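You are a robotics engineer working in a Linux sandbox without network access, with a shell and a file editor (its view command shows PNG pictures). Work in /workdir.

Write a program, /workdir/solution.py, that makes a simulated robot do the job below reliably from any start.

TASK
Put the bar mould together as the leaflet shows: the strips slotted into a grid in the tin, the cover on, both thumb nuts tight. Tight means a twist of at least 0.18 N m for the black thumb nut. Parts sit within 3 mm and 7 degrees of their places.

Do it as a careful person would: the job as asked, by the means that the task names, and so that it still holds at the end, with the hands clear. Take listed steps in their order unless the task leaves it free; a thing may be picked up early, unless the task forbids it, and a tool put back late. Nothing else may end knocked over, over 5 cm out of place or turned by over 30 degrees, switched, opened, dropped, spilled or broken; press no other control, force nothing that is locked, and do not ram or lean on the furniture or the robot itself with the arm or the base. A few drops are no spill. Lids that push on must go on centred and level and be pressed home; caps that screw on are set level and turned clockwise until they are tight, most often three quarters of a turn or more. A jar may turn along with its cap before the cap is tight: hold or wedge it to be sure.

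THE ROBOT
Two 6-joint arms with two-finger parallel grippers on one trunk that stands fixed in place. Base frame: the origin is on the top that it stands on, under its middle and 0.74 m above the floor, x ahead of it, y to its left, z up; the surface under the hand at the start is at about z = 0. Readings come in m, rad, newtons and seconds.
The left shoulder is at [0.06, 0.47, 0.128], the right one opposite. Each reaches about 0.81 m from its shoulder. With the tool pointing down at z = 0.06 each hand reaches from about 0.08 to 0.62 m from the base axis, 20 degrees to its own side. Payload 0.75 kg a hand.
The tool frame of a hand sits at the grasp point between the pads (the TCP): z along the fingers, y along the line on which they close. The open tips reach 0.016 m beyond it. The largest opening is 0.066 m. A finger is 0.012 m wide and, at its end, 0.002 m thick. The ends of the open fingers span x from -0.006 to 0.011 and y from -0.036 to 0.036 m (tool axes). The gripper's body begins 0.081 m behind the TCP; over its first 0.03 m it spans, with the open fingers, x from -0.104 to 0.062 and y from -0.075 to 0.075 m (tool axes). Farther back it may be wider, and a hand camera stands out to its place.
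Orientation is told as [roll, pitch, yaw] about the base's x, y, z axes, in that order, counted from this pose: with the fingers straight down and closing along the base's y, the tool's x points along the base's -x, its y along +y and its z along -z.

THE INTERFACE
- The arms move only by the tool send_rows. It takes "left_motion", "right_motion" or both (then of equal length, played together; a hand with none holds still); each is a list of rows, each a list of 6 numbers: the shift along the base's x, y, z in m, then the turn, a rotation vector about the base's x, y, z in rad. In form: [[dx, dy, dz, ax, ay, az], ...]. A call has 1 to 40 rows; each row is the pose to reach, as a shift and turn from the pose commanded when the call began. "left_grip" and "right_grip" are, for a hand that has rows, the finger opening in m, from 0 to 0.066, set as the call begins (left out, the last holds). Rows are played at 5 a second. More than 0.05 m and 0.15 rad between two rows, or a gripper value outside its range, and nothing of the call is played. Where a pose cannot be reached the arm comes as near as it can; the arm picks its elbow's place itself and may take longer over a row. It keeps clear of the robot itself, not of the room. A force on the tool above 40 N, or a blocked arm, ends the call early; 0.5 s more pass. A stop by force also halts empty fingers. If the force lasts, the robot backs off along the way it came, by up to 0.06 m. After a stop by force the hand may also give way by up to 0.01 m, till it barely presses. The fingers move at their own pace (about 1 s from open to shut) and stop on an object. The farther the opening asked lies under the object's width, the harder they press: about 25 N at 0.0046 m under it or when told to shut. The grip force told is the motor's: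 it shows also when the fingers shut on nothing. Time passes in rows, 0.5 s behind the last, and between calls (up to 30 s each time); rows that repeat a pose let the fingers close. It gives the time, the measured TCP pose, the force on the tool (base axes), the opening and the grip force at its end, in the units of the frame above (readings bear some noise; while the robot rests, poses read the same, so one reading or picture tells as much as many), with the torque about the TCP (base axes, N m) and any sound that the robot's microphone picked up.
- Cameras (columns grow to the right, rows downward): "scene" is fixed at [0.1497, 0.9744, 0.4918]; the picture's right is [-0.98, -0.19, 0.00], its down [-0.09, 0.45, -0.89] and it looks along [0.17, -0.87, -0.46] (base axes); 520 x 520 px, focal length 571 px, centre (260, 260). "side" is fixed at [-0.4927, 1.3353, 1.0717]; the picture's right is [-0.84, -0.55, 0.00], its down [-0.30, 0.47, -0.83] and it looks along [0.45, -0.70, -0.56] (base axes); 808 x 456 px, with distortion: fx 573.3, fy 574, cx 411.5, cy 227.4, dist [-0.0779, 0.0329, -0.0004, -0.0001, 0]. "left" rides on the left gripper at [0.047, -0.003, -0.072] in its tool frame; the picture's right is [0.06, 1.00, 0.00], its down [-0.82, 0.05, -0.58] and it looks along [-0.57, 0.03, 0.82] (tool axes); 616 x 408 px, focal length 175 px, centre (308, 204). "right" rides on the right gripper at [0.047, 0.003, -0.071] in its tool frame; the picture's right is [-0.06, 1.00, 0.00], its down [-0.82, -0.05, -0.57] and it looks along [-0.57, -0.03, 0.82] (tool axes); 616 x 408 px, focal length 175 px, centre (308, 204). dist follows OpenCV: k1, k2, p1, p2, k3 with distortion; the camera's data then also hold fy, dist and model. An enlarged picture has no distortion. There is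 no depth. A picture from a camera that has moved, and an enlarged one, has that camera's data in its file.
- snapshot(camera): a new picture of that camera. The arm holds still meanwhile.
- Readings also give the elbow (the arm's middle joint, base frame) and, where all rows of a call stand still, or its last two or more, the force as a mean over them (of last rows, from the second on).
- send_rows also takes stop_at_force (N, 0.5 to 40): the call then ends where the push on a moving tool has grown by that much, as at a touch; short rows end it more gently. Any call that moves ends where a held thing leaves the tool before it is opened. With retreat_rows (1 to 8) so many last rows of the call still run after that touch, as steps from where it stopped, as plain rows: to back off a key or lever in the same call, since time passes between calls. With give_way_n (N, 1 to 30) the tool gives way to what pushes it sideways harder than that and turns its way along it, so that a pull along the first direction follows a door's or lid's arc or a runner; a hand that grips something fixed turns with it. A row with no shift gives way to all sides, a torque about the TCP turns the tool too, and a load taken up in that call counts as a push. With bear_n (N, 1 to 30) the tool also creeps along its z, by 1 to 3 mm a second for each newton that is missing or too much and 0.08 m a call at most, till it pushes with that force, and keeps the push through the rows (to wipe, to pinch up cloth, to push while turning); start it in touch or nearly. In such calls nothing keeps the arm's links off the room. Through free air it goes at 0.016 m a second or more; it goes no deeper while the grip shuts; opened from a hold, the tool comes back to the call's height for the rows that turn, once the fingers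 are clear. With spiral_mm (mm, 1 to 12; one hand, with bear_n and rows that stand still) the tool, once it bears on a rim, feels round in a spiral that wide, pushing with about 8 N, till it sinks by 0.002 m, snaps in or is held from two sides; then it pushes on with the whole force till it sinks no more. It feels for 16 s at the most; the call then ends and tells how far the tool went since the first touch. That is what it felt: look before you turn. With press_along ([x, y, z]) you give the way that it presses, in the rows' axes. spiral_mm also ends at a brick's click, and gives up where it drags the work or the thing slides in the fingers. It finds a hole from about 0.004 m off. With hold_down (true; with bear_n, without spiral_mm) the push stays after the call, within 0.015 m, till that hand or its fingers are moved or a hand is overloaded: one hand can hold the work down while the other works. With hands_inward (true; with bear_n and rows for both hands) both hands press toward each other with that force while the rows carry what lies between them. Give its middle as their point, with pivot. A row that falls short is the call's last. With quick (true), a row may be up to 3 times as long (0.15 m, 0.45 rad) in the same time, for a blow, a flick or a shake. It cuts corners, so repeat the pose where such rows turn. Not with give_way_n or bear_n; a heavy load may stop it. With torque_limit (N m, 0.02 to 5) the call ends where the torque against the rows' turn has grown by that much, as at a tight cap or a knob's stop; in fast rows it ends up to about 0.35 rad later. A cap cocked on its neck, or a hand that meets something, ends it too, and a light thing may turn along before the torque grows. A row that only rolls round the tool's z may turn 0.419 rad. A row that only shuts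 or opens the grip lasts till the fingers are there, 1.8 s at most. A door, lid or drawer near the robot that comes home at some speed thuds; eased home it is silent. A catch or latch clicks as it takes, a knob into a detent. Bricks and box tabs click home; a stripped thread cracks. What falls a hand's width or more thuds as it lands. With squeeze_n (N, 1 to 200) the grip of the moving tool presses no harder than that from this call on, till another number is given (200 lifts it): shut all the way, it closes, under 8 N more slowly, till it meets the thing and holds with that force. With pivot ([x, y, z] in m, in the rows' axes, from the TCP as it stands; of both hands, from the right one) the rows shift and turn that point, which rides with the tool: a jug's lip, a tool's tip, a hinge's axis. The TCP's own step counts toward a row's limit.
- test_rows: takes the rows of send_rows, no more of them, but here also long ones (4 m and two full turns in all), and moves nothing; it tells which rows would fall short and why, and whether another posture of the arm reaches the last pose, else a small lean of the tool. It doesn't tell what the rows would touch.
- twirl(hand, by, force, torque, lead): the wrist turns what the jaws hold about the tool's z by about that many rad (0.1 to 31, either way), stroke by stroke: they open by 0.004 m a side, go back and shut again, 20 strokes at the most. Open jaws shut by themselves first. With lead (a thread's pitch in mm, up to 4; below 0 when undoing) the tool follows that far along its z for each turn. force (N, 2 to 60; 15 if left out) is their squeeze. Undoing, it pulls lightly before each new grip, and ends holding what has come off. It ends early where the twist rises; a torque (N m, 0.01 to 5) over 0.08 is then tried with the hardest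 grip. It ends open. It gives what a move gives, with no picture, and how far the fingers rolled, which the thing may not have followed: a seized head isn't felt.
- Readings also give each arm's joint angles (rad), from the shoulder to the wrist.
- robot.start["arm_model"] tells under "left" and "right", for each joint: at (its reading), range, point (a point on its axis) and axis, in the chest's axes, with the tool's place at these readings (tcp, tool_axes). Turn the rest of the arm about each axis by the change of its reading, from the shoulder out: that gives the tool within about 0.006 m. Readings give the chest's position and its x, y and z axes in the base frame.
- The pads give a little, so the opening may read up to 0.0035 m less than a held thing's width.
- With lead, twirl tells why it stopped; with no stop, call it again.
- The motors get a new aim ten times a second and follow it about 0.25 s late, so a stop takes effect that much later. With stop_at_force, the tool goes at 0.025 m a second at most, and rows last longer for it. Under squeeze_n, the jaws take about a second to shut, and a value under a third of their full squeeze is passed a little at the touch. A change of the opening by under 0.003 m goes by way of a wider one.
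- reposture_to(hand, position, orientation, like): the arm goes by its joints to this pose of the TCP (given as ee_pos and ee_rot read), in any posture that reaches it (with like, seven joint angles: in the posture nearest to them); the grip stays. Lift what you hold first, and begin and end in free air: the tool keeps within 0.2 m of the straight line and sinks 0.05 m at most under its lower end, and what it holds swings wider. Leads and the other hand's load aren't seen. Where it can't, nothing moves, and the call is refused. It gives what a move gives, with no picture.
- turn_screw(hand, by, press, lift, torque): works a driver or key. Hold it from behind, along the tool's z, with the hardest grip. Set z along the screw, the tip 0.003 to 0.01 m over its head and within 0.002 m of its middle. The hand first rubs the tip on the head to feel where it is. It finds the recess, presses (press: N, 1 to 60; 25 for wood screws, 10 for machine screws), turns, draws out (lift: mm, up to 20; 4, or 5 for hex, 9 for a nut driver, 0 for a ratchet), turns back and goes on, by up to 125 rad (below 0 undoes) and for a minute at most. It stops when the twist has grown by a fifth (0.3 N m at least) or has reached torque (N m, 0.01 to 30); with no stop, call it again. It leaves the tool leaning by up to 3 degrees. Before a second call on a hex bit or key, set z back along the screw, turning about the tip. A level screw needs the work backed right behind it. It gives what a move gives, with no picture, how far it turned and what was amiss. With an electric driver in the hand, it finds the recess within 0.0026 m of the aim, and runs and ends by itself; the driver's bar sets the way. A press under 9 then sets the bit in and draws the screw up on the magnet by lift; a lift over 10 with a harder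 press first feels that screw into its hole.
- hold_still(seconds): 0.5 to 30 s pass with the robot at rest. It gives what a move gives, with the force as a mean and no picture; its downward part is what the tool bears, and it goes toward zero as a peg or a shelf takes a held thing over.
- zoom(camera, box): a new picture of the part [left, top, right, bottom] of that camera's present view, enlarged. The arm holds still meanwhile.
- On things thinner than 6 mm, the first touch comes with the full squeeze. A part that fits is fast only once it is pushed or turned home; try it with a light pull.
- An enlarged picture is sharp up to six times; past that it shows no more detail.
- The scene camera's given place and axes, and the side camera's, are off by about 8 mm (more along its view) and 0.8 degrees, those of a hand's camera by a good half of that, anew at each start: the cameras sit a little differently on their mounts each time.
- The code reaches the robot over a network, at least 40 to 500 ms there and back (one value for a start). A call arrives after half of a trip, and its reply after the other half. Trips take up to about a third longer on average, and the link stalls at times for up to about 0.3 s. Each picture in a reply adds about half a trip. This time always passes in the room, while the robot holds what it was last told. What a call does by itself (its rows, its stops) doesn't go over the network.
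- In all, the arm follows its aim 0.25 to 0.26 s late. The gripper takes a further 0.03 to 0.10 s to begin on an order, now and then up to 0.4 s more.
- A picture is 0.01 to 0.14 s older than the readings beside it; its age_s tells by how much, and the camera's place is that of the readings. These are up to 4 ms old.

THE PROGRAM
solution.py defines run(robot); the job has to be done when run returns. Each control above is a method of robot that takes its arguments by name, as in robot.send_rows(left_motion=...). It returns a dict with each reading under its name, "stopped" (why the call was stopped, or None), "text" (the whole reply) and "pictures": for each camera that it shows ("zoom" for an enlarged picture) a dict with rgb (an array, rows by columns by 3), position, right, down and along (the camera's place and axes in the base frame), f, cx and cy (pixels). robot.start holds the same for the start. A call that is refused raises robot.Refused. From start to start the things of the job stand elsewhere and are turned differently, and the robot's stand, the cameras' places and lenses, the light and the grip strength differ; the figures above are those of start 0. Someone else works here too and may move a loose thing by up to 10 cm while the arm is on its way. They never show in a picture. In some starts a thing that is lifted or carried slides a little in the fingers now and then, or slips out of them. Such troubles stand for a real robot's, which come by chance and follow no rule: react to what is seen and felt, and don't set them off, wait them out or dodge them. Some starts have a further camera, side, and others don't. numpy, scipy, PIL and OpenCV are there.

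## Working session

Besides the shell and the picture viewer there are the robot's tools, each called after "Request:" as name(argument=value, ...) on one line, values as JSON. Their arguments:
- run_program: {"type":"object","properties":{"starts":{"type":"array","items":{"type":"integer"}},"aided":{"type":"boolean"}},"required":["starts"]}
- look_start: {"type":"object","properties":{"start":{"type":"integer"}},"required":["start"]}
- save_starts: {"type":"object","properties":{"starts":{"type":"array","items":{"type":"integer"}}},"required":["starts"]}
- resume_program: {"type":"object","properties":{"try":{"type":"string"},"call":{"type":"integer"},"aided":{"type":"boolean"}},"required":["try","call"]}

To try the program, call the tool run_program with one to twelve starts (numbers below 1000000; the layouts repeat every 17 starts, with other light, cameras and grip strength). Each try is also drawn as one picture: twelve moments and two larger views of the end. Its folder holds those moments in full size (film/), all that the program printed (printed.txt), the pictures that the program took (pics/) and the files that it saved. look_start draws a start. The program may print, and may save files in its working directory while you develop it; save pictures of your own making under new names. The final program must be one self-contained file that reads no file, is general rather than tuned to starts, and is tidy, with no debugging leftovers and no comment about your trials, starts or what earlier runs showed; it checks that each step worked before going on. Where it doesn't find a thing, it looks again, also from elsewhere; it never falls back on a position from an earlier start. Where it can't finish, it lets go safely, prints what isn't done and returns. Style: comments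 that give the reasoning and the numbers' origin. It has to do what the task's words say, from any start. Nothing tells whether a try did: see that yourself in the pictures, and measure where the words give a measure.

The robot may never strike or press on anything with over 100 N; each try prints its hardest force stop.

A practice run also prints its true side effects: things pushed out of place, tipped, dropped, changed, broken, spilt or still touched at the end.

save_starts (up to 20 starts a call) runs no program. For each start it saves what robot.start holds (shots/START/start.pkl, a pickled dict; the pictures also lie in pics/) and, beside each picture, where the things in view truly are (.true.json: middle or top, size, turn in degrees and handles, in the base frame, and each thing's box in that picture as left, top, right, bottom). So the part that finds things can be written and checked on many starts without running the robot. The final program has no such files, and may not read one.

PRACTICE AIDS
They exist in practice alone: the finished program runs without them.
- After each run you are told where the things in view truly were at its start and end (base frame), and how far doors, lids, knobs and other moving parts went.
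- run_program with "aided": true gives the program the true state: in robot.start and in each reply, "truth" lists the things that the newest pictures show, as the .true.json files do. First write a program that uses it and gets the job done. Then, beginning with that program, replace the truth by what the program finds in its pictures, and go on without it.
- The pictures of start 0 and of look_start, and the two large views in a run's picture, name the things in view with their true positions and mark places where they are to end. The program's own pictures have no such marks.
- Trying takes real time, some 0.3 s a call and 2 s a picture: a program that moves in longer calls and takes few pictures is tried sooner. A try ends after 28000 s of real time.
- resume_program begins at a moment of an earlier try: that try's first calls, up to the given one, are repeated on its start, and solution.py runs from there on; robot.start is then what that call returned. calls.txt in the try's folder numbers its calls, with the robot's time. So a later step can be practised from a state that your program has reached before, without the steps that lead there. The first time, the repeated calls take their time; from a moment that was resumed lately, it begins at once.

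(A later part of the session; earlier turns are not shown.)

```bash
cd /workdir && cat src/70_job.py
```

```text
# ---------------------------------------------------------------- the job

# Places to look at. A picture maps some 0.3 m across, so together they cover the hands' reach.
LOOKOUTS = ((0.33, 0.17), (0.33, 0.43), (0.16, 0.25), (0.3, -0.05), (0.4, -0.2), (0.2, -0.25),
            (0.45, 0.1), (0.18, 0.08), (0.33, -0.43))
GUESSED = doubt(8, 8, 25, 5, 5, 3)          # a match in the maps, as the camera has it
JOSTLED = doubt(0.4, 0.4, 0, 0, 0, 0.15)    # the tin has a millimetre of play in its nest
TOLERANCE = 2.5 * MM    # 3 mm is asked, and a fit is good to 0.5 mm
MAST = 65 * MM          # the radius of its foot, which stands at the origin, and 15 mm
WOUND = 2.8             # the wrist's reading at the start of a stroke, near the end of its range
SEATING = 0.22          # N m; a stroke ends here, above the 0.12 that a free nut may read
TIGHT = 0.28            # N m; 0.18 is asked, and the wrist's friction reads as up to 0.1


class Job:
    def __init__(self, robot):
        self.robot = robot
        self.belief = belief = Belief()
        self.arms = [Arm(robot, side, belief) for side in ("left", "right")]
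        self.near = self.landmark = self.held = self.came_from = None
        self.table, self.lookouts = Table(), cycle(LOOKOUTS)
        self.tin = Thing(belief, "the tin", tin_edges(), NEST_HALF, PlateShape(tin_edges(), RIM))
        self.strips = [Strip(belief, number) for number in range(8)]
        self.cover = Cover(belief)
        self.nuts = [Nut(belief, number) for number in range(2)]
        self.rack = Thing(belief, "the rack", np.vstack(
            [placed(rack_slot(number), strip.edges) for number, strip in enumerate(self.strips)]),
            RACK_HALF, RackShape())

    # ---- looking

    def use(self, arm):
        """One arm works at a time; the other waits high up on its own side."""
        for other in self.arms:
            if other is not arm and norm(gap(other.pose(), other.home)[:3]) > 0.06:
                other.travel(other.home)

    def survey(self, point, arm=None):
        """Add a picture from over this place to the maps."""
        if arm is None:
            arm = min(self.arms, key=lambda arm: arm.distance(point) - 0.1 * (arm is self.near))
            if self.landmark and not arm.calibrated:    # the tin ties the two arms together
                self.survey(self.tin.pose()[:3, 3], arm)
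        self.use(arm)
        outward = (point[:2] - arm.shoulder[:2]) / arm.distance(point)
        # The camera looks ahead of the hand; keep within reach and off the trunk's pole.
        x, y = arm.shoulder[:2] + outward * np.clip(arm.distance(point) - 0.04, 0.24, 0.48)
        arm.travel(hand_pose([max(x, 0.2), y, 0.22], np.arctan2(outward[1], outward[0])), WIDE_OPEN)
        picture = arm.look()
        self.table.add(arm, picture)
        if self.landmark:
            arm.see(picture, self.landmark, least=0.7)
        return arm, picture

    def confirm(self, thing, guess, arm, picture):
        """Fit the edges to a match, from the start that suits best."""
        def merit(pose):
            thing.put(pose, thing.shape.rests)
            fit = arm.fit(picture, thing, GUESSED)
            return 2 * fit.good.sum() - fit.shown.sum()

        best = max((guess @ start for start in thing.shape.starts), key=merit)
        thing.put(best, thing.shape.rests)
        return arm.see(picture, thing, thing.shape.share, GUESSED)

    def find(self, thing):
        """Look at the best match in the maps from above and fit it; else look from elsewhere."""
        if thing.base is not None:
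            self.survey(thing.pose()[:3, 3])
        welcome = np.ones(PLACES.shape[:2])
        if self.landmark:       # the other job's kit lies farther off
            welcome = np.exp(-norm(PLACES - self.tin.pose()[:2, 3], axis=-1) ** 2)
            if not isinstance(thing.shape, FallenShape):
                welcome *= ~footprint(self.tin.pose(), NEST_HALF)
        for _ in LOOKOUTS:
            for _ in range(3):
                guess = self.table.match(thing.shape, welcome)
                if guess is None:
                    break
                arm, picture = self.survey(guess[:3, 3])
                again = self.table.match(thing.shape, welcome * footprint(guess, 0.04))
                if again is not None:
                    if self.confirm(thing, again, arm, picture):
                        return
                    welcome *= 1 - 0.5 * footprint(again, 0.03)
            self.survey(np.array(next(self.lookouts)))
        raise Trouble(f"{thing.name} was not found")

    def set_up(self):
        """Find the tin, learn the arm's errors by looking at it from three sides, find the rack."""
        for arm in self.arms:
            arm.unfold()
        self.find(self.tin)
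        self.landmark, middle = self.tin, self.tin.pose()[:3, 3]
        self.near = arm = min(self.arms, key=lambda arm: arm.distance(middle))
        self.use(arm)
        for yaw, lean, height in ((0, 0, 0.09), (90, 20, 0.1), (-60, 15, 0.12)):
            arm.travel(hand_pose(middle + [0, 0, height], np.sign(arm.shoulder[1]) * yaw * DEG,
                                 lean * DEG), WIDE_OPEN)
            arm.see(arm.look(), self.tin)
        self.find(self.rack)
        loose = doubt(1.5, 1, 0.5, 1, 0.2, 0.4)     # a strip's play in its slot
        for number, strip in enumerate(self.strips):
            strip.put(self.rack.pose() @ rack_slot(number), loose, self.rack)

    # ---- planning

    def heights(self, part):
        return self.table.heights([(self.tin, RIM + STUD_HIGH), (self.rack, RACK_TOP), (part, 0)])

    def plan(self, arm, part, places):
        """The best grip, and the best of the places, that the arm gets through with."""
        heights = None if isinstance(part, Strip) else self.heights(part)   # the rack leaves room

        def dislike(hand):
            if not arm.reaches(hand):
                return np.inf
            cramped = 0 if heights is None else clash(heights, carry(hand, hand_hull(part.opening)))
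            return 0.3 * abs(arm.posture(hand)[5]) + cramped    # a centred wrist settles ties

        self.use(arm)
        options = [(rank + dislike(part.pose() @ grip), grip) for rank, grip in part.grips]
        for cost, grip in sorted(options, key=lambda option: option[0]):
            if cost < np.inf and arm.can(part.pose() @ grip):
                ends = [(rank + dislike(pose @ grip), pose, place) for rank, pose, place in places]
                for cost, pose, place in sorted(ends, key=lambda end: end[0])[:4]:
                    if cost < np.inf and arm.can(part.pose() @ grip, pose @ grip):
                        return grip, place
        return None

    def bare_places(self, part):
        """Free places on the table from which the near arm could take the part, best first.

        They lie between the arms, under 0.64 m from a shoulder, the reach with the fingers down."""
        def cramped(pose):
            return clash(heights, carry(pose, area))

        heights, start = self.heights(part), part.pose()
        area = np.mgrid[-1:1:17j, -1:1:9j, 0:0:1j].reshape(3, -1).T * np.r_[part.half + 12 * MM, 0]
        turns, z = (range(-90, 91, 15), PLATE) if part is self.cover else ([0], 0)
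        places = []
        for x, y in np.mgrid[0.16:0.42:0.02, -0.2:0.2:0.02].reshape(2, -1).T:
            for turn in turns:
                pose = upright([x, y, z], heading(start) + turn * DEG)
                if self.near.distance(pose[:3, 3]) < 0.64 and not cramped(pose):
                    way = sum(cramped(raised(shifted(start, gap(start, pose) * share), 0.09))
                              for share in (0.25, 0.5, 0.75))
                    # 2 cm more stretch are as bad as a quarter turn.
                    stretch = max(arm.distance(pose[:3, 3]) for arm in self.arms)
                    places.append((50 * stretch + abs(turn) / 90 + way, pose, pose))
        places.sort(key=lambda place: place[0])
        usable = (place for place in places
                  if any(self.near.reaches(place[1] @ grip) for _, grip in part.grips))
        return list(islice(usable, 12))

    # ---- handling

    def pick(self, arm, part, grip):
        """Come down on the part, looking on the way, since someone may have moved it."""
        def over(height):
            return part.pose() @ raised(grip, height)

        arm.travel(over(85 * MM), part.opening)
        for height, step in ((28 * MM, 15 * MM), (0, 5 * MM), (None, None)):
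            self.belief.fade(part, 1, doubt(0.5, 0.5, 0, 0, 0, 0.2))
            # From low down the mould may hide a nut; the fingers will tell whether it is there.
            if not arm.see(arm.look(), part, least=0.5) and (step or not isinstance(part, Nut)):
                raise Trouble(f"{part.name} is not where it was")
            if step:
                arm.go(over(height), step)
        arm.grip(0)
        if not part.fills(arm):
            arm.grip(part.opening)
            raise Trouble(f"the fingers do not close on {part.name}")
        # A part that lies against the mast would catch under it, so it is first drawn away.
        x, y, _ = carry(part.pose(), part.edges[:, :3]).T
        overlap = np.sqrt(np.maximum(MAST ** 2 - y ** 2, 0)) - x
        away = np.max(overlap[np.abs(y) < MAST], initial=0)
        self.held, self.came_from = part, (shifted(part.pose(), [away, 0, 0]), part.carrier)
        # The pads draw the part into their plane; within it the part stays as it stood.
        off = untwist(inv(arm.pose()) @ part.pose() @ grip) * [1, 0, 1, 0, 1, 0]
        part.put(arm.pose() @ twist(off) @ inv(grip), doubt(0.4, 0.4, 0.4, 0.4, 0.4, 0.5), arm)
        if part is self.cover:      # its quarter of a kilogram adds to the arm's sag
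            self.belief.renew(arm.load, [0.015] * 4 + [0])
        if away:
            arm.go(shifted(arm.pose(), [away, 0, 10 * MM]), step=8 * MM)
        arm.go(raised(arm.pose(), 28 * MM), step=8 * MM)
        # Clear of its slot or of what it leant on, it is brought level on the way up.
        level = upright(part.pose()[:3, 3], heading(part.pose()))
        arm.go(aloft(level @ inv(part.local())))
        self.check_hold(arm, part)

    def check_hold(self, arm, part):
        """See how the part lies in the fingers now, and the tin beyond it."""
        if not part.fills(arm):
            raise Trouble(f"{part.name} is not in the fingers")
        picture = arm.look()
        if not part.unseen:
            for scale in (1, 4):    # first a usual slide, then a large one
                self.belief.fade(part, 1, scale * part.slides())
                if arm.see(picture, part, least=0.4):
                    break
            arm.hide(picture, part)
        arm.see(picture, self.landmark, least=0.5)

    def lower(self, arm, part, place, aside, within):
        """Bring the held part over place() and down into it, step by step; tell whether it went.

        A part that is held up shows as a hand that lags behind its command by more than the 4 mm
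        that friction explains. The joints are soft, so such a touch is a gentle one."""
        def target(height):
            return shifted(place(), nudge * along + [0, 0, height])

        def goal(height):
            return target(height) @ inv(part.local())

        clear, *steps = part.steps
        along = np.cross((place() @ inv(part.local()))[:3, 1], [0, 0, 1])
        for attempt, nudge in enumerate(part.nudges):
            if attempt:
                stuck = part.miss(place())[:, 2].mean()
                arm.go(raised(arm.pose(), clear + 10 * MM - stuck), 5 * MM)
                self.belief.fade(self.tin, 1, JOSTLED)
            arm.travel(shifted(goal(clear + 25 * MM), aside))
            self.check_hold(arm, part)
            arm.go(goal(clear + 20 * MM))
            for _ in range(3):
                arm.approach(goal(clear), carry(part.local(), part.probes), within)
                self.check_hold(arm, part)
                if norm(part.miss(target(clear)) * [1, 1, 0.4], axis=1).max() < 2 * within:
                    break
            for height in steps:
                arm.go(goal(height), step=3 * MM, touching=True)
                lag = part.miss(target(max(height, 0)))[:, 2].mean()
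                if lag > 4 * MM + part.unseen * (height < 0):
                    break
            else:
                return True
        return False

    def let_go(self, arm, part, pose, carrier=None):
        """Open the fingers on a part that rests at this pose, and rise clear of it."""
        arm.grip(part.release)
        self.belief.renew(arm.load, [0] * 5)
        self.held = None
        part.put(pose, part.play, carrier)
        arm.go(raised(arm.pose(), 30 * MM), step=8 * MM)

    def relay(self, part):
        """The far arm brings a part to where the near arm reaches it."""
        arm = next(arm for arm in self.arms if arm is not self.near)
        for lookout in ((0.3, 0.03), (0.22, -0.1)):
            self.survey(np.array(lookout))
        plan = self.plan(arm, part, self.bare_places(part))
        if plan is None:
            raise Trouble(f"no arm gets {part.name} to the tin")
        grip, place = plan
        self.pick(arm, part, grip)
        if not self.lower(arm, part, lambda: place, (0, 0, 0), 3 * MM):
            raise Trouble(f"{part.name} does not come down on the table")
        self.let_go(arm, part, place)

    def bring(self, part):
        """Bring a part to its place in the tin, by way of the table if it lies too far off."""
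        arm, tin = self.near, self.tin
        for _ in range(3):
            if part.carrier is None:
                self.find(part)
            plan = self.plan(arm, part, [(0, tin.pose() @ seat, seat) for seat in part.seats])
            if plan or part.carrier:
                break
            self.relay(part)
        if not plan:
            raise Trouble(f"no arm gets {part.name} to the tin")
        grip, seat = plan
        self.pick(arm, part, grip)
        if not self.lower(arm, part, lambda: tin.pose() @ seat, part.aside, part.within):
            raise Trouble(f"{part.name} does not go in")
        self.let_go(arm, part, tin.pose() @ seat, tin)
        arm.go(raised(arm.pose(), 40 * MM))

    def sits(self, part):
        """Look whether a part is in its place. The seated cover stands in for the tin it hides."""
        arm = self.near
        self.belief.fade(self.tin, 1, JOSTLED)
        picture = arm.look()
        if part is not self.cover:
            arm.see(picture, self.landmark)
            return arm.see(picture, part, part.shows)
        if arm.see(picture, part, part.shows) and \
                norm(part.miss(self.tin.pose() @ part.base), axis=1).max() < TOLERANCE:
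            self.landmark = part
        return self.landmark is part

    def seat(self, part):
        """Put a part in its place, unless that is done, and look from up to three sides."""
        arm = self.near
        if part.carrier is not self.tin:
            self.bring(part)
            if self.sits(part):
                return
        for yaw in (0, np.sign(arm.shoulder[1]) * 90 * DEG):
            arm.travel(hand_pose(part.pose()[:3, 3] + [0, 0, 70 * MM], yaw), part.opening)
            if self.sits(part):
                return
        part.lose()
        raise Trouble(f"{part.name} does not sit in its place")

    def tighten(self, nut):
        """Run the nut down lightly and fast; do the last turns slowly, with the hardest grip.

        A fast stroke is 0.9 turns, so five of them leave 1.5 of the thread's 6 turns."""
        def around():
            return hand_pose(nut.pose()[:3, 3] + [0, 0, 4 * MM + FINGERTIP],
                             heading(arm.pose() @ frame(axes=FINGERS_DOWN)))

        def height():
            self.belief.fade(nut, 1, doubt(0, 0, 0.7, 0, 0, 0))     # a stroke sinks it by 0.9 mm
            if not self.sits(nut):
                raise Trouble(f"{nut.name} is not on its stud")
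            return nut.local()[2, 3] - PLATE

        arm, firm = self.near, False
        arm.unfold()    # an earlier stop has left the command known to half a degree only
        self.seat(nut)
        arm.go(around(), step=8 * MM)
        arm.relax()
        for stroke in range(20):
            arm.roll(WOUND, 0.3)
            firm = height() < 1.5 * LEAD or firm or stroke >= 5
            for _ in range(3):      # centre the hand to 1.5 mm and 0.03 rad, or it drags the tin
                if np.abs(gap(around(), arm.pose()) / [1.5, 1.5, 2, 30, 30, 1e3]).max() > MM:
                    arm.go(around(), step=5 * MM)
            arm.relax()
            tight = False
            try:
                arm.grip(0, 200 if firm else 15)
                if not nut.fills(arm):
                    raise Trouble(f"{nut.name} is not in the fingers")
                if not firm:
                    firm = arm.roll(-WOUND, 0.3, LEAD * WOUND / np.pi, torque_limit=SEATING)
                elif arm.roll(WOUND - 2.7, 0.07, torque_limit=SEATING):
                    tight = arm.wind_up() > TIGHT
            finally:
                arm.grip(nut.release)
            if tight:
                arm.go(raised(arm.pose(), 30 * MM), step=8 * MM)
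                if height() > THREAD - 2 * LEAD:
                    raise Trouble(f"{nut.name} jams on its stud")
                return
        raise Trouble(f"{nut.name} does not get tight")

    # ---- when a step has not worked

    def back_off(self):
        for arm in self.arms:
            if arm.pose()[2, 3] < TRAVEL - 8 * MM:
                arm.go(aloft(arm.pose()), step=8 * MM)

    def recover(self):
        """Get both hands empty and clear. What is still held goes back to where it came from."""
        part = self.held
        if part:
            self.back_off()
            arm, (pose, carrier) = part.carrier, self.came_from
            slipped = not part.fills(arm)
            if not slipped:
                self.lower(arm, part, lambda: pose, (0, 0, 0), part.within)
            self.let_go(arm, part, part.pose() if slipped and carrier is None else pose, carrier)
            if slipped:
                self.belief.fade(self.tin, 1, 2 * JOSTLED)
                part.lose()
        self.back_off()

    def insist(self, step, *arguments):
        """Do a step, from empty hands, up to six times; tell whether it worked."""
        for _ in range(6):
            try:
                self.recover()
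                step(*arguments)
                return True
            except (Trouble, self.robot.Refused, np.linalg.LinAlgError) as trouble:
                print("Trouble:", trouble)
        return False


def run(robot):
    job = Job(robot)
    steps = [(job.seat, part, "in its place") for part in (*job.strips, job.cover, *job.nuts)] \
        + [(job.tighten, nut, "tight") for nut in job.nuts]
    if job.insist(job.set_up):
        while steps and job.insist(*steps[0][:2]):
            _, part, state = steps.pop(0)
            print(part.name, "is", state)
    job.insist(job.use, None)       # both hands empty and high up
    for _, part, state in steps:
        print("Not done:", part.name, "is not", state)
```

Request:
run_program(starts=[515,519,524], aided=true)

```text
start 515: the program ran to its end; ended at 1026 s after 441 calls; force stops 0; side effects: none; picture: runs/037_start515/film.png
truly, at the start (base frame, m): long slotted strip middle [0.241, 0.4, 0.019], turned -90.0 degrees; long slotted strip middle [0.277, 0.4, 0.019], turned -90.0 degrees; long slotted strip middle [0.313, 0.4, 0.019], turned -90.0 degrees; short slotted strip middle [0.349, 0.4, 0.019], turned -90.0 degrees; short slotted strip middle [0.385, 0.4, 0.019], turned -90.0 degrees; short slotted strip middle [0.421, 0.4, 0.019], turned -90.0 degrees; short slotted strip middle [0.457, 0.4, 0.019], turned -90.0 degrees; short slotted strip middle [0.493, 0.4, 0.019], turned -90.0 degrees; bar mould cover middle [0.201, -0.153, 0.016], turned 157.0 degrees; black thumb nut middle [0.14, 0.346, 0.008], turned -3.0 degrees; black thumb nut middle [0.228, 0.026, 0.008], turned -42.0 degrees; thin guide pillar middle [0.437, -0.37, 0.054], turned -90.0 degrees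; dark punch middle [0.367, -0.37, 0.032], turned -90.0 degrees; thick guide pillar middle [0.437, -0.31, 0.054], turned -90.0 degrees; brass stop pin middle [0.302, -0.37, 0.019], turned -90.0 degrees; dark punch middle [0.367, -0.31, 0.032], turned -90.0 degrees
truly, at the end (base frame, m): long slotted strip middle [0.241, 0.4, 0.019], turned -90.0 degrees; long slotted strip middle [0.277, 0.4, 0.019], turned -90.0 degrees; long slotted strip middle [0.313, 0.4, 0.019], turned -90.0 degrees; short slotted strip middle [0.349, 0.4, 0.019], turned -90.0 degrees; short slotted strip middle [0.385, 0.4, 0.019], turned -90.0 degrees; short slotted strip middle [0.421, 0.4, 0.019], turned -90.0 degrees; short slotted strip middle [0.457, 0.4, 0.019], turned -90.0 degrees; short slotted strip middle [0.493, 0.4, 0.019], turned -90.0 degrees; bar mould cover middle [0.366, 0.133, 0.058], turned 90.0 degrees; black thumb nut middle [0.366, 0.02, 0.058], turned -125.0 degrees; black thumb nut middle [0.367, 0.248, 0.058], turned 17.0 degrees; bar mould tin middle [0.366, 0.134, 0.032], turned -90.0 degrees; dark punch middle [0.367, -0.37, 0.032], turned -90.0 degrees; brass stop pin middle [0.302, -0.37, 0.019], turned -90.0 degrees; dark punch middle [0.367, -0.31, 0.032], turned -90.0 degrees; thin guide pillar middle [0.437, -0.37, 0.054], turned -90.0 degrees
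Trouble: the cover does not sit in its place
Trouble: thumb nut 2 was not found
Trouble: thumb nut 2 was not found
[True, True, True]
calls 442 real 1256

start 519: the program ran to its end; ended at 484 s after 229 calls; force stops 0; side effects: none; picture: runs/037_start519/film.png
truly, at the start (base frame, m): long slotted strip middle [0.241, 0.4, 0.019], turned -90.0 degrees; long slotted strip middle [0.277, 0.4, 0.019], turned -90.0 degrees; long slotted strip middle [0.313, 0.4, 0.019], turned -90.0 degrees; short slotted strip middle [0.349, 0.4, 0.019], turned -90.0 degrees; short slotted strip middle [0.385, 0.4, 0.019], turned -90.0 degrees; short slotted strip middle [0.421, 0.4, 0.019], turned -90.0 degrees; short slotted strip middle [0.457, 0.4, 0.019], turned -90.0 degrees; short slotted strip middle [0.493, 0.4, 0.019], turned -90.0 degrees; bar mould cover middle [0.248, -0.127, 0.016], turned 163.0 degrees; black thumb nut middle [0.471, 0.087, 0.008], turned -81.0 degrees; black thumb nut middle [0.241, 0.103, 0.008], turned -29.0 degrees; thin guide pillar middle [0.437, -0.37, 0.054], turned -90.0 degrees; dark punch middle [0.367, -0.37, 0.032], turned -90.0 degrees; thick guide pillar middle [0.437, -0.31, 0.054], turned -90.0 degrees; brass stop pin middle [0.302, -0.37, 0.019], turned -90.0 degrees; dark punch middle [0.367, -0.31, 0.032], turned -90.0 degrees
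truly, at the end (base frame, m): long slotted strip middle [0.241, 0.4, 0.019], turned -90.0 degrees; long slotted strip middle [0.277, 0.4, 0.019], turned -90.0 degrees; long slotted strip middle [0.313, 0.4, 0.019], turned -90.0 degrees; short slotted strip middle [0.349, 0.4, 0.019], turned -90.0 degrees; short slotted strip middle [0.385, 0.4, 0.019], turned -90.0 degrees; short slotted strip middle [0.421, 0.4, 0.019], turned -90.0 degrees; short slotted strip middle [0.457, 0.4, 0.019], turned -90.0 degrees; short slotted strip middle [0.493, 0.4, 0.019], turned -90.0 degrees; bar mould cover middle [0.366, 0.135, 0.058], turned 90.0 degrees; black thumb nut middle [0.367, 0.021, 0.058], turned -82.0 degrees; black thumb nut middle [0.366, 0.249, 0.058], turned 36.0 degrees; bar mould tin middle [0.367, 0.135, 0.032], turned -90.0 degrees; dark punch middle [0.367, -0.37, 0.032], turned -90.0 degrees; brass stop pin middle [0.302, -0.37, 0.019], turned -90.0 degrees; thin guide pillar middle [0.437, -0.37, 0.054], turned -90.0 degrees; dark punch middle [0.367, -0.31, 0.032], turned -90.0 degrees
Trouble: the cover is not where it was
[True, True, True]
calls 230 real 631

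start 524: the program ran to its end; ended at 295 s after 179 calls; force stops 0; side effects: none; picture: runs/037_start524/film.png
truly, at the start (base frame, m): long slotted strip middle [0.191, 0.4, 0.019], turned -90.0 degrees; long slotted strip middle [0.227, 0.4, 0.019], turned -90.0 degrees; long slotted strip middle [0.263, 0.4, 0.019], turned -90.0 degrees; short slotted strip middle [0.299, 0.4, 0.019], turned -90.0 degrees; short slotted strip middle [0.335, 0.4, 0.019], turned -90.0 degrees; short slotted strip middle [0.371, 0.4, 0.019], turned -90.0 degrees; short slotted strip middle [0.407, 0.4, 0.019], turned -90.0 degrees; short slotted strip middle [0.443, 0.4, 0.019], turned -90.0 degrees; bar mould cover middle [0.232, -0.081, 0.016], turned -179.0 degrees; black thumb nut middle [0.282, -0.195, 0.008], turned -56.0 degrees; black thumb nut middle [0.103, 0.153, 0.008], turned 23.0 degrees; thin guide pillar middle [0.387, -0.37, 0.054], turned -90.0 degrees; dark punch middle [0.317, -0.37, 0.032], turned -90.0 degrees; thick guide pillar middle [0.387, -0.31, 0.054], turned -90.0 degrees; silver stripper bar middle [0.402, -0.595, 0.016], turned -90.0 degrees; blue punch plate middle [0.462, -0.595, 0.017], turned -90.0 degrees
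truly, at the end (base frame, m): long slotted strip middle [0.191, 0.4, 0.019], turned -90.0 degrees; long slotted strip middle [0.227, 0.4, 0.019], turned -90.0 degrees; long slotted strip middle [0.263, 0.4, 0.019], turned -90.0 degrees; short slotted strip middle [0.299, 0.4, 0.019], turned -90.0 degrees; short slotted strip middle [0.335, 0.4, 0.019], turned -90.0 degrees; short slotted strip middle [0.371, 0.4, 0.019], turned -90.0 degrees; short slotted strip middle [0.407, 0.4, 0.019], turned -90.0 degrees; short slotted strip middle [0.443, 0.4, 0.019], turned -90.0 degrees; bar mould cover middle [0.317, 0.134, 0.058], turned 90.0 degrees; black thumb nut middle [0.318, 0.021, 0.058], turned 33.0 degrees; black thumb nut middle [0.316, 0.249, 0.058], turned 84.0 degrees; bar mould tin middle [0.317, 0.135, 0.032], turned -90.0 degrees; leaflet middle [0.531, 0.036, 0.133], turned -88.0 degrees; dark punch middle [0.317, -0.37, 0.032], turned -90.0 degrees; thin guide pillar middle [0.387, -0.37, 0.054], turned -90.0 degrees; dark punch middle [0.317, -0.31, 0.032], turned -90.0 degrees
[True, True, True]
calls 180 real 398
```

```bash
cd /workdir && cat src/65_loose.py src/60_table.py
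```

```text
# ---------------------------------------------------------------- the parts, as the hands use them

def pinch(point, yaw=0.0, lean=0.0):
    """The hand pose that has the fingertips at this point; their middle is 3.5 mm off the axis."""
    return hand_pose(point, yaw, lean) @ frame([-3.5 * MM, 0, -FINGERTIP])


def hand_hull(opening):
    """Points that should be free (tool frame): on the fingers, on the underside of the gripper's
    body, and on the camera's line of sight to the pads."""
    fingers = [corner + share * (above - corner) for side in SIGNS for share in (0, 0.3, 0.6, 1)
               for corner, above in finger_corners(opening, side)[[[1, 0], [2, 3]], :]]
    body = np.mgrid[-104:62:5j, -75:75:5j, -81:-81:1j].reshape(3, -1).T * MM
    return np.vstack([fingers, body, np.linspace([12, 0, 5], [47, 0, -72], 8) * MM])


class Part(Thing):
    """Something to pick up and seat. Each kind says:

    grips     (dislike, hand pose in its frame)     seats    its poses in the tin's frame
    opening   to come down over it                  release  to let go of it
    widths    what the shut fingers may read        probes   the points that must meet the tin
    steps     heights over the seat: just clear of it, just in, and so on, to pressed home
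    aside     from where the tin is seen past it    within   how well the probes are aimed
    unseen    how far it may have slid down in the fingers without the camera telling
    play      how far from its seat it may settle   nudges   where to try, along the camera's view
    shows     the share of its edges that is found at the least when it is in its seat
    """

    aside, within, unseen, shows = (0, 0, 0), 0.8 * MM, 0, 0.6
    nudges = np.array([0, 0, 2, -2]) * MM
    play = doubt(1.5, 1.5, 2, 1, 1, 0.5)

    def fills(self, arm):
        """Whether the shut fingers read as they do on this part."""
        return self.widths[0] < arm.opening < self.widths[1]

    def lose(self):
        """It may lie anywhere near here now, and has to be searched for."""
        self.put(self.pose(), self.play)

    def miss(self, place):
        """How far each probe is from where it would be at that place."""
        return carry(self.pose(), self.probes) - carry(place, self.probes)

    def slides(self):
        """The ways in which it may shift in the fingers: down, and swinging about the pads."""
        hand = inv(self.local())
        pads, axis = carry(hand, [0, 0, FINGERTIP - 6 * MM]), hand[:3, 1]
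        return np.vstack([np.diag(doubt(0.2, 0.2, 2, 0.4, 0.4, 0.2)),
                          np.r_[np.cross(pads, axis), axis] * 2 * DEG])


class Strip(Part):
    # The fingers fit between the rack's strips, 36 mm apart, and open within a 30 mm cell.
    opening, release, widths = 20 * MM, 12 * MM, (0.5 * MM, 4 * MM)
    steps, unseen = np.array([33, 22, 10, -2]) * MM, 5 * MM
    shows = 0.2         # metal on metal; where there is no strip, a tenth is found
    nudges = (0, 0)     # an end that meets the rim tips the strip, and only a new grip helps

    def __init__(self, belief, number):
        length = LONG if number < 3 else SHORT
        super().__init__(belief, f"strip {number + 1}", strip_edges(length), (length / 2, MM))
        self.probes = [[way * length / 2, 0, -STRIP_HIGH] for way in SIGNS]
        if length == LONG:
            seat = upright([0, (1 - number) * PITCH, SEATED])
            # Millimetres off its middle and degrees of lean, best first. The lean shows the
            # tin's end; next to the arm's base only an end of the strip can be had.
            holds = ((0, 20), (0, 0), (48, 0), (72, 0), (72, -20), (68, -32))
        else:
            seat = upright([(number - 5) * PITCH, 0, SEATED], np.pi / 2)
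            holds = ((16, 0),)      # between two long strips, so that the fingers fit into a cell
        self.seats = [seat @ upright((0, 0, 0), yaw) for yaw in HALF_TURNS]
        tips = [pinch([-off * MM, 0, -12 * MM], 0, lean * DEG) for off, lean in holds]
        self.grips = [(rank, upright((0, 0, 0), yaw) @ tip)
                      for rank, tip in enumerate(tips) for yaw in HALF_TURNS]

    def lose(self):
        """Only a strip that still stands in its slot can be had, so it is looked for there."""


class Cover(Part):
    # The 16 mm handle reads up to 3.5 mm less in the pads. The plate hides the tin from above.
    opening, release, widths = 40 * MM, 40 * MM, (11 * MM, 18 * MM)
    steps = np.array([STUD_HIGH + 3 * MM, 11 * MM, -4 * MM])
    probes = [[way * STUD, 0, -PLATE] for way in SIGNS]
    seats = [upright([0, 0, PLATE], yaw) for yaw in HALF_TURNS]
    grips = [(abs(lean) / 8, pinch([0, 0, HANDLE_TOP - 16 * MM], yaw, lean * DEG))
             for lean in (0, -12, 12, -24) for yaw in HALF_TURNS]
    aside = (-60 * MM, 30 * MM, 0)

    def __init__(self, belief):
        super().__init__(belief, "the cover", cover_edges(), COVER_HALF,
                         PlateShape(box_edges(COVER_HALF, 0, PLATE, METAL), PLATE))

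    def lose(self):
        super().lose()
        self.shape = FallenShape()


class Nut(Part):
    # It is 25 to 27 mm across, as the lobes stand; 42 mm leaves 7 mm a side for turning back.
    opening, release, widths = 42 * MM, 42 * MM, (23 * MM, 28.5 * MM)
    steps = np.array([STUD_HIGH - PLATE - THREAD + 3 * MM, -1.5 * MM])
    probes, within, shows = [[0, 0, 0]], 0.6 * MM, 0.4
    play = doubt(0.3, 0.3, 1, 0.5, 0.5, 0.1)
    # The pads lie on the lobes, 10 mm up, and the tool's axis goes through the nut's middle.
    grips = [(abs(lean) / 5, hand_pose([0, 0, 10 * MM], yaw * DEG, lean * DEG)
              @ frame([0, 0, 6 * MM - FINGERTIP]))
             for lean in (0, -20, 20) for yaw in range(0, 360, 15)]

    def __init__(self, belief, number):
        super().__init__(belief, f"thumb nut {number + 1}", nut_edges(), [NUT_WIDE / 2] * 2,
                         NutShape())
        self.seats = [upright([SIGNS[number] * STUD, 0, PLATE + THREAD], yaw * DEG)
                      for yaw in range(0, 360, 30)]
# ---------------------------------------------------------------- the table, seen from above

CELL = 2 * MM
PLACES = np.mgrid[-0.1:0.7:CELL, -0.7:0.7:CELL].transpose(1, 2, 0)      # all that the hands reach
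GREY, BLACK, LIGHT, TAKEN = range(4)


def read_map(values, points):
    cells = (points[:, :2] - PLACES[0, 0]) / CELL
    return ndimage.map_coordinates(values, cells.T, order=1, mode="nearest")


def footprint(pose, half):
    """Which cells lie under a rectangle."""
    axes = spin([0, 0, heading(pose)])[:2, :2]
    return np.all(np.abs((PLACES - pose[:2, 3]) @ axes) < half, -1)


def beside(edges, *millimetres):
    return np.vstack([edges[:, :2] + outward * MM * edges[:, 6:8] for outward in millimetres])


class Table:
    """Maps made of the pictures that the empty hands took from high up."""

    def __init__(self):
        self.views = []

    def add(self, arm, picture):
        self.views = self.views[-20:] + [(arm, arm.angles, picture)]

    def maps(self, height):
        """How grey, how black, how light and how taken each place is at that height, from 0 to 1.

        The newest picture counts, up to 45 degrees from straight down. Its greyest twentieth
        gives the colour cast. The table is about 0.4 redder than that and wood 0.6; wood and
        tape are also yellower than the table, by 0.07 or more. On a scale of 255 the handle is
        darker than 70, a shiny nut than 130, and metal is mostly lighter than 160. Places not yet
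        seen get middling values."""
        maps = np.multiply.outer([0.6, 0, 0.3, 0.5], np.ones(PLACES.shape[:2])).astype(np.float32)
        for arm, angles, picture in self.views:
            camera = arm.camera(angles)
            radius = camera[2, 3] - height
            rows, columns = np.nonzero(norm(PLACES - camera[:2, 3], axis=-1) < radius)
            points = np.c_[PLACES[rows, columns], np.full(len(rows), height)]
            pixels = picture.project(carry(inv(camera), points))
            shown = picture.inside(pixels)
            column, row = pixels[shown].round().astype(int).T
            smooth = cv2.GaussianBlur(picture.rgb, (0, 0), 1)
            rgb = smooth[row, column]
            grey = np.clip(1 - (redness(rgb) - np.percentile(redness(smooth), 5)) / 0.6, 0, 1)
            if np.any(grey < 0.6):
                yellow = np.log(rgb + 12) @ [-1, 2, -1]
                wood = yellow > np.percentile(yellow[grey < 0.6], 25) + 0.07
                black = grey * np.clip((180 - rgb.mean(1)) / 50, 0, 1)
                light = np.clip((rgb.mean(1) - 70) / 90, 0, 1)
                maps[:, rows[shown], columns[shown]] = grey, black, light, (grey > 0.77) | wood
        return maps

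    def match(self, shape, welcome):
        """The pose at which the maps are most as the shape wants them."""
        maps = fft.rfft2(ndimage.gaussian_filter(self.maps(shape.height), (0, 1, 1)))

        def mean_at(points, yaw):
            kernel = np.zeros(PLACES.shape[:2], np.float32)
            cells = np.round(-points @ spin([0, 0, -yaw])[:2, :2] / CELL).astype(int)
            np.add.at(kernel, tuple(cells.T), 1 / len(points))
            return fft.rfft2(kernel)

        best, pose = shape.least, None
        for yaw in shape.yaws:
            score = welcome * fft.irfft2(maps[shape.more] * mean_at(shape.having, yaw)
                                         - maps[shape.less] * mean_at(shape.lacking, yaw))
            if score.max() > best:
                best = score.max()
                pose = upright([*PLACES.reshape(-1, 2)[score.argmax()], shape.origin], yaw)
        return pose

    def heights(self, things):
        """How high things may stand. What is none of these, or was not seen, is taken to rise
        steeply from its outline, which is on the safe side for the leaflet and the pillars."""
        taken = self.maps(0.0)[TAKEN] > 0
        known = np.zeros(taken.shape)
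        for thing, height in things:
            taken &= ~footprint(thing.pose(), thing.half + 10 * MM)     # with its smear
            known = np.maximum(known, height * footprint(thing.pose(), thing.half))
        taken = ndimage.binary_closing(ndimage.binary_opening(taken, iterations=2), iterations=3)
        unknown = taken * 0.02 + 4 * CELL * ndimage.distance_transform_edt(taken)
        return ndimage.maximum_filter(np.maximum(known, unknown), 5)


def clash(heights, points):
    """How deep these points lie in things, in centimetres added up; no point counts over 3."""
    return np.clip((read_map(heights, points) - np.maximum(points[:, 2], 0)) / 0.01, 0, 3).sum()


class Shape:
    """What a search looks for at some height, and how it checks a match. Each kind says:

    having    points with much of the map `more`    lacking  points with little of the map `less`
    least     the score that is worth a look        share    of the edges that a fit must find
    starts    where fits begin, from the match      rests    how sure its height and tilt are
    """

    more = less = GREY
    yaws, least, share = np.arange(0, 180, 3) * DEG, 0.25, 0.65
    starts, rests = [np.eye(4)], doubt(40, 40, 0.4, 0.1, 0.1, 10)


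class PlateShape(Shape):
    """Grey just inside an outline, brown just outside."""

    def __init__(self, edges, height):
        self.having, self.lacking = beside(edges, -5, -10), beside(edges, 6, 12)
        self.height = self.origin = height


class FallenShape(Shape):
    """The cover's black handle on its light plate, when it may lie aslant on the tin. Its edges
    do not show against the tin's metal."""

    more = less = LIGHT
    least, share, rests = 0.4, 0.55, doubt(40, 40, 40, 30, 30, 10)
    height, origin = 0.065, 0.065 - HANDLE_TOP      # halfway between table and stud tips
    # Leaning on the rim, it is rolled about its handle by up to 24 degrees.
    starts = [frame([0, 0, HANDLE_TOP + rise * MM], spin([roll * DEG, 0, 0]))
              @ frame([0, 0, -HANDLE_TOP]) for rise in (-25, 0, 25) for roll in (-24, -8, 8, 24)]
    having = beside(box_edges(HANDLE_HALF, 0, 0, DARK), 12, 22)
    lacking = beside(box_edges(HANDLE_HALF, 0, 0, DARK), -6)


class NutShape(Shape):
    """Black rings between bore and lobes, brown ones around."""

    more, yaws, height, origin = BLACK, [0], 10 * MM, 0
    having, lacking = beside(circle(0, 0, DARK, 24), 6, 10), beside(circle(0, 0, DARK, 24), 20, 24)


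def rack_slot(number):
    """Where a strip stands in the rack's frame: the three long ones first."""
    return frame([0, (3.5 - number) * RACK_PITCH, 0])


class RackShape(Shape):
    """Grey bars, with wood between them and beyond their ends. They also match a slot off, or
    end for end; a fit then finds three quarters of the edges, and at the true place nine tenths."""

    yaws, least, share = np.arange(0, 360, 3) * DEG, 0.1, 0.82
    height, origin = RACK_TOP - 8 * MM, RACK_TOP
    starts = [upright([0, slots * RACK_PITCH, 0], yaw)
              for slots in (-1, 0, 1) for yaw in HALF_TURNS]

    def __init__(self):
        having, lacking = [], []
        for number, length in enumerate([LONG] * 3 + [SHORT] * 5):
            bar = np.arange(-length / 2, length / 2, 4 * MM)[1:, None] * [1, 0]
            ends = [[way * (length / 2 + past * MM), 0] for way in SIGNS for past in (8, 12, 16)]
            middle = rack_slot(number)[:2, 3]
            having.append(middle + bar)
            lacking += [middle + ends] + [middle + bar + [0, way * RACK_PITCH / 2] for way in SIGNS]
        self.having, self.lacking = np.vstack(having), np.vstack(lacking)
```

```bash
cd /workdir && cat t && cat dev/wrap.py && grep -n "Trouble" runs/037_start515/printed.txt; wc -l runs/037_start515/printed.txt
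```

```text
#!/bin/bash
# t RUN START from to [grep]: compact trace
awk -v a="$3" -v b="$4" '$0~a{p=1} p&&b!=""&&$0~b{exit} p' /workdir/runs/$1_start$2/trace.txt | grep -E "${5:-.}" | sed -E 's/array//g; s/np.float64//g; s/ +/ /g; s/\[ /[/g; s/ \]/]/g; s/thumb //; s/the commanded pose is now the measured one//' | cut -c1-${W:-170}
import pickle,time,traceback,os
np.set_printoptions(precision=2,suppress=True,linewidth=200)
LOG=[];OUT=open('trace.txt','w');OVER=[]
def say(*a): print('#%d'%(len(LOG)-1),*a,file=OUT,flush=True)
class Rec:
    def __init__(s,robot): s.r=robot; s.start=robot.start; s.Refused=robot.Refused; s.truth=[]; s.clock=0; s.keep('start',{},robot.start)
    def keep(s,name,kw,r):
        d={k:v for k,v in r.items() if k!='pictures'}
        d['pictures']={c:{k:v for k,v in p.items() if k!='rgb'} for c,p in r.get('pictures',{}).items()}
        LOG.append((name,kw,d))
        s.clock=r.get('clock',s.clock)
        if r.get('truth'): s.truth=r['truth']
        if r.get('stopped'): say('STOPPED',name,r['stopped'])
        odd=[l for l in r.get('text','').split('\n') if not l.startswith(('clock','left_','right_','chest','left joints','right joints','taken','1.5','stopped')) and 'times; it has' not in l and l.strip() and 'every row' not in l]
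        if odd and name!='start': say('TEXT',name,' | '.join(odd)[:600])
    def __getattr__(s,name):
        def f(**kw):
            r=getattr(s.r,name)(**kw); s.keep(name,kw,r); return r
        return f
def _draw(picture,E,T,good):
    if not hasattr(picture,'marks'): picture.marks=[];picture.call=len(LOG)-1;OVER.append(picture)
    picture.marks.append((picture.project(carry(T,outline(E,inv(T)[:3,3])[:,:3])),good))
def _flush(keep=0):
    while len(OVER)>keep:
        p=OVER.pop(0);im=np.clip(p.rgb,0,255).astype(np.uint8)
        for px,good in p.marks:
            for u,g in zip(px,good):
                if abs(u).max()<4000: cv2.circle(im,tuple(int(x) for x in u*16),12,(0,255,0) if g else (255,0,0),-1,cv2.LINE_AA,4)
        cv2.imwrite('ov%04d.jpg'%p.call,im[:,:,::-1],[1,92])
_Fit=Fit.__init__;LAST=[None]
def _Fit2(s,*a): _Fit(s,*a);LAST[0]=s
Fit.__init__=_Fit2
def true_of(robot,thing):
    key={'st':'slotted','th':'thumb'}.get(thing.name[:2]) if not thing.name.startswith('the ') else {'the cover':'cover','the tin':'tin'}.get(thing.name)
    if not key or not robot.truth: return ''
    c=carry(thing.pose(),[0,0,{'slotted':-.015,'thumb':.008,'cover':.014,'tin':-.009}[key]])
    T=[t for t in robot.truth if key in t['name'] and (key!='tin' or 'cover' not in t['name'])]
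    if not T: return ''
    t=min(T,key=lambda t:norm(t['centre']-c))
    return 'TRUE-B %s yaw %.1f tilt %s/%.1f'%(((t['centre']-c)*1000).round(1),(t['yaw']-heading(thing.pose())/DEG+90)%180-90,t['tilt'],np.arccos(min(thing.pose()[2,2],1))/DEG)
_see=Arm.see
def _see2(s,picture,thing,*a,**k):
    ok=_see(s,picture,thing,*a,**k);f=LAST[0];E=thing.edges
    cr=E[:,9]>=CREASE
    say('see',s.side[0],thing.name,'OK' if ok else 'NO','%d/%d'%(f.good.sum(),f.shown.sum()),'cr %d/%d'%(f.good[cr].sum(),f.shown[cr].sum()) if cr.any() else '','HELD' if thing.carrier is s else '','tw',(f.twist*1000).round(1),'st',(s.belief[thing]*1000).round(1),true_of(s.robot,thing))
    _draw(picture,E,f.pose,f.good);_flush(1);return ok
Arm.see=_see2
def _trace(cls,name,show=lambda r:r):
    f=getattr(cls,name)
    def g(s,*a,**k):
        if cls is Job: say('>>>',name,*[x.name for x in a if isinstance(x,Thing)],'clock',s.arms[0].robot.clock)
        r=f(s,*a,**k)
        if show: say(name,'->',show(r))
        return r
    setattr(cls,name,g)
_p=lambda P:None if P is None else ((P[:3,3]*1000).round(1),round(heading(P)/DEG))
_trace(Arm,'can');_trace(Table,'match',_p);_trace(Job,'plan',lambda r:r and (_p(r[0]),np.arccos(-r[0][2,2]).round(2),_p(r[1])));_trace(Job,'bare_places',lambda r:[(round(x[0],1),_p(x[1])) for x in r[:4]])
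for _n in ('find','pick','lower','let_go','relay','tighten'): _trace(Job,_n,None)
_roll=Arm.roll
def _roll2(s,*a,**k):
    p=s.pose();r=_roll(s,*a,**k);say('roll',a,k,r,'q6 %.2f'%s.angles[5],'w',s.opening,'T',s.reply[s.side+'_torque'],'moved',gap(p,s.pose())[:3]*1000,[t['yaw'] for t in s.robot.truth if 'thumb' in t['name']]);return r
Arm.roll=_roll2
_seat=Job.insist
def _seat2(s,step,*a):
    if a and a[0]: checkpoint(s,('' if step==s.seat else 'tighten_')+a[0].name.replace(' ','_'))
    return _seat(s,step,*a)
Job.insist=_seat2
_hold=Job.check_hold
def _hold2(s,arm,part):
    _hold(s,arm,part)
    if part.unseen: say('held',part.name,true_of(arm.robot,part))
Job.check_hold=_hold2
_T=Trouble.__init__
def _T2(s,*a):
    _T(s,*a)
    if 'does not reach' not in a[0]: say('TROUBLE',*a)
Trouble.__init__=_T2
_go=Arm.go
def _go2(s,goal,*a,**k):
    r=_go(s,goal,*a,**k);say('go',s.side[0],goal[:3,3]*1000,'off',gap(goal,s.pose())*1000,'F',s.reply[s.side+'_force'],'w',s.opening);return r
Arm.go=_go2
_grip=Arm.grip
def _grip2(s,o,*a,**k):
    r=_grip(s,o,*a,**k);say('grip',s.side[0],o,'w',s.opening,s.reply[s.side+'_finger_force']);return r
Arm.grip=_grip2
def tr(robot,name):
    for t in robot.truth:
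        if name in t['name']: say('   truth',t['name'],t['centre'],t['yaw'],t['tilt'],t['foot_top_z'])
_run=globals().get('run')
def run(robot):
    robot=Rec(robot);t0=time.time()
    try: (globals().get('experiment') or _run)(robot)
    except Exception:
        say(traceback.format_exc());print(traceback.format_exc()[-700:])
    finally:
        _flush();pickle.dump(LOG,open('log.pkl','wb'));print('calls',len(LOG),'real %.0f'%(time.time()-t0))
class _P(pickle.Pickler):
    def persistent_id(s,o):
        if isinstance(o,Rec): return 'robot'
        if isinstance(o,type) and globals().get(o.__name__) is o and o.__name__ in('Job','Arm','Belief','Thing','Chain','Strip','Cover','Nut','Part','Table','Shape','Picture','PlateShape','FallenShape','NutShape','RackShape'): return o.__name__
def checkpoint(job,name):
    import copy,gzip
    views=job.table.views;small=[]
    for a,q,p in views:
        p=copy.copy(p);p.rgb=cv2.imencode('.jpg',p.rgb.astype(np.uint8),[1,95])[1];p.hidden=cv2.imencode('.png',p.hidden)[1];p.__dict__.pop('marks',0);small.append((a,q,p))
    job.table.views=small
    with open('ck_%s.pkl'%name,'wb') as f: _P(f).dump((job,len(LOG)-1))
    job.table.views=views;say('CHECKPOINT',name)
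def restore(robot,path):
    class U(pickle.Unpickler):
        def persistent_load(s,i): return robot if i=='robot' else globals()[i]
    job=U(open(path,'rb')).load()[0]
    for a,q,p in job.table.views: p.rgb=cv2.imdecode(p.rgb,1).astype(np.float32);p.hidden=cv2.imdecode(p.hidden,0)
    return job

1:Trouble: the cover does not sit in its place
2:Trouble: thumb nut 2 was not found
3:Trouble: thumb nut 2 was not found
5 runs/037_start515/printed.txt
```

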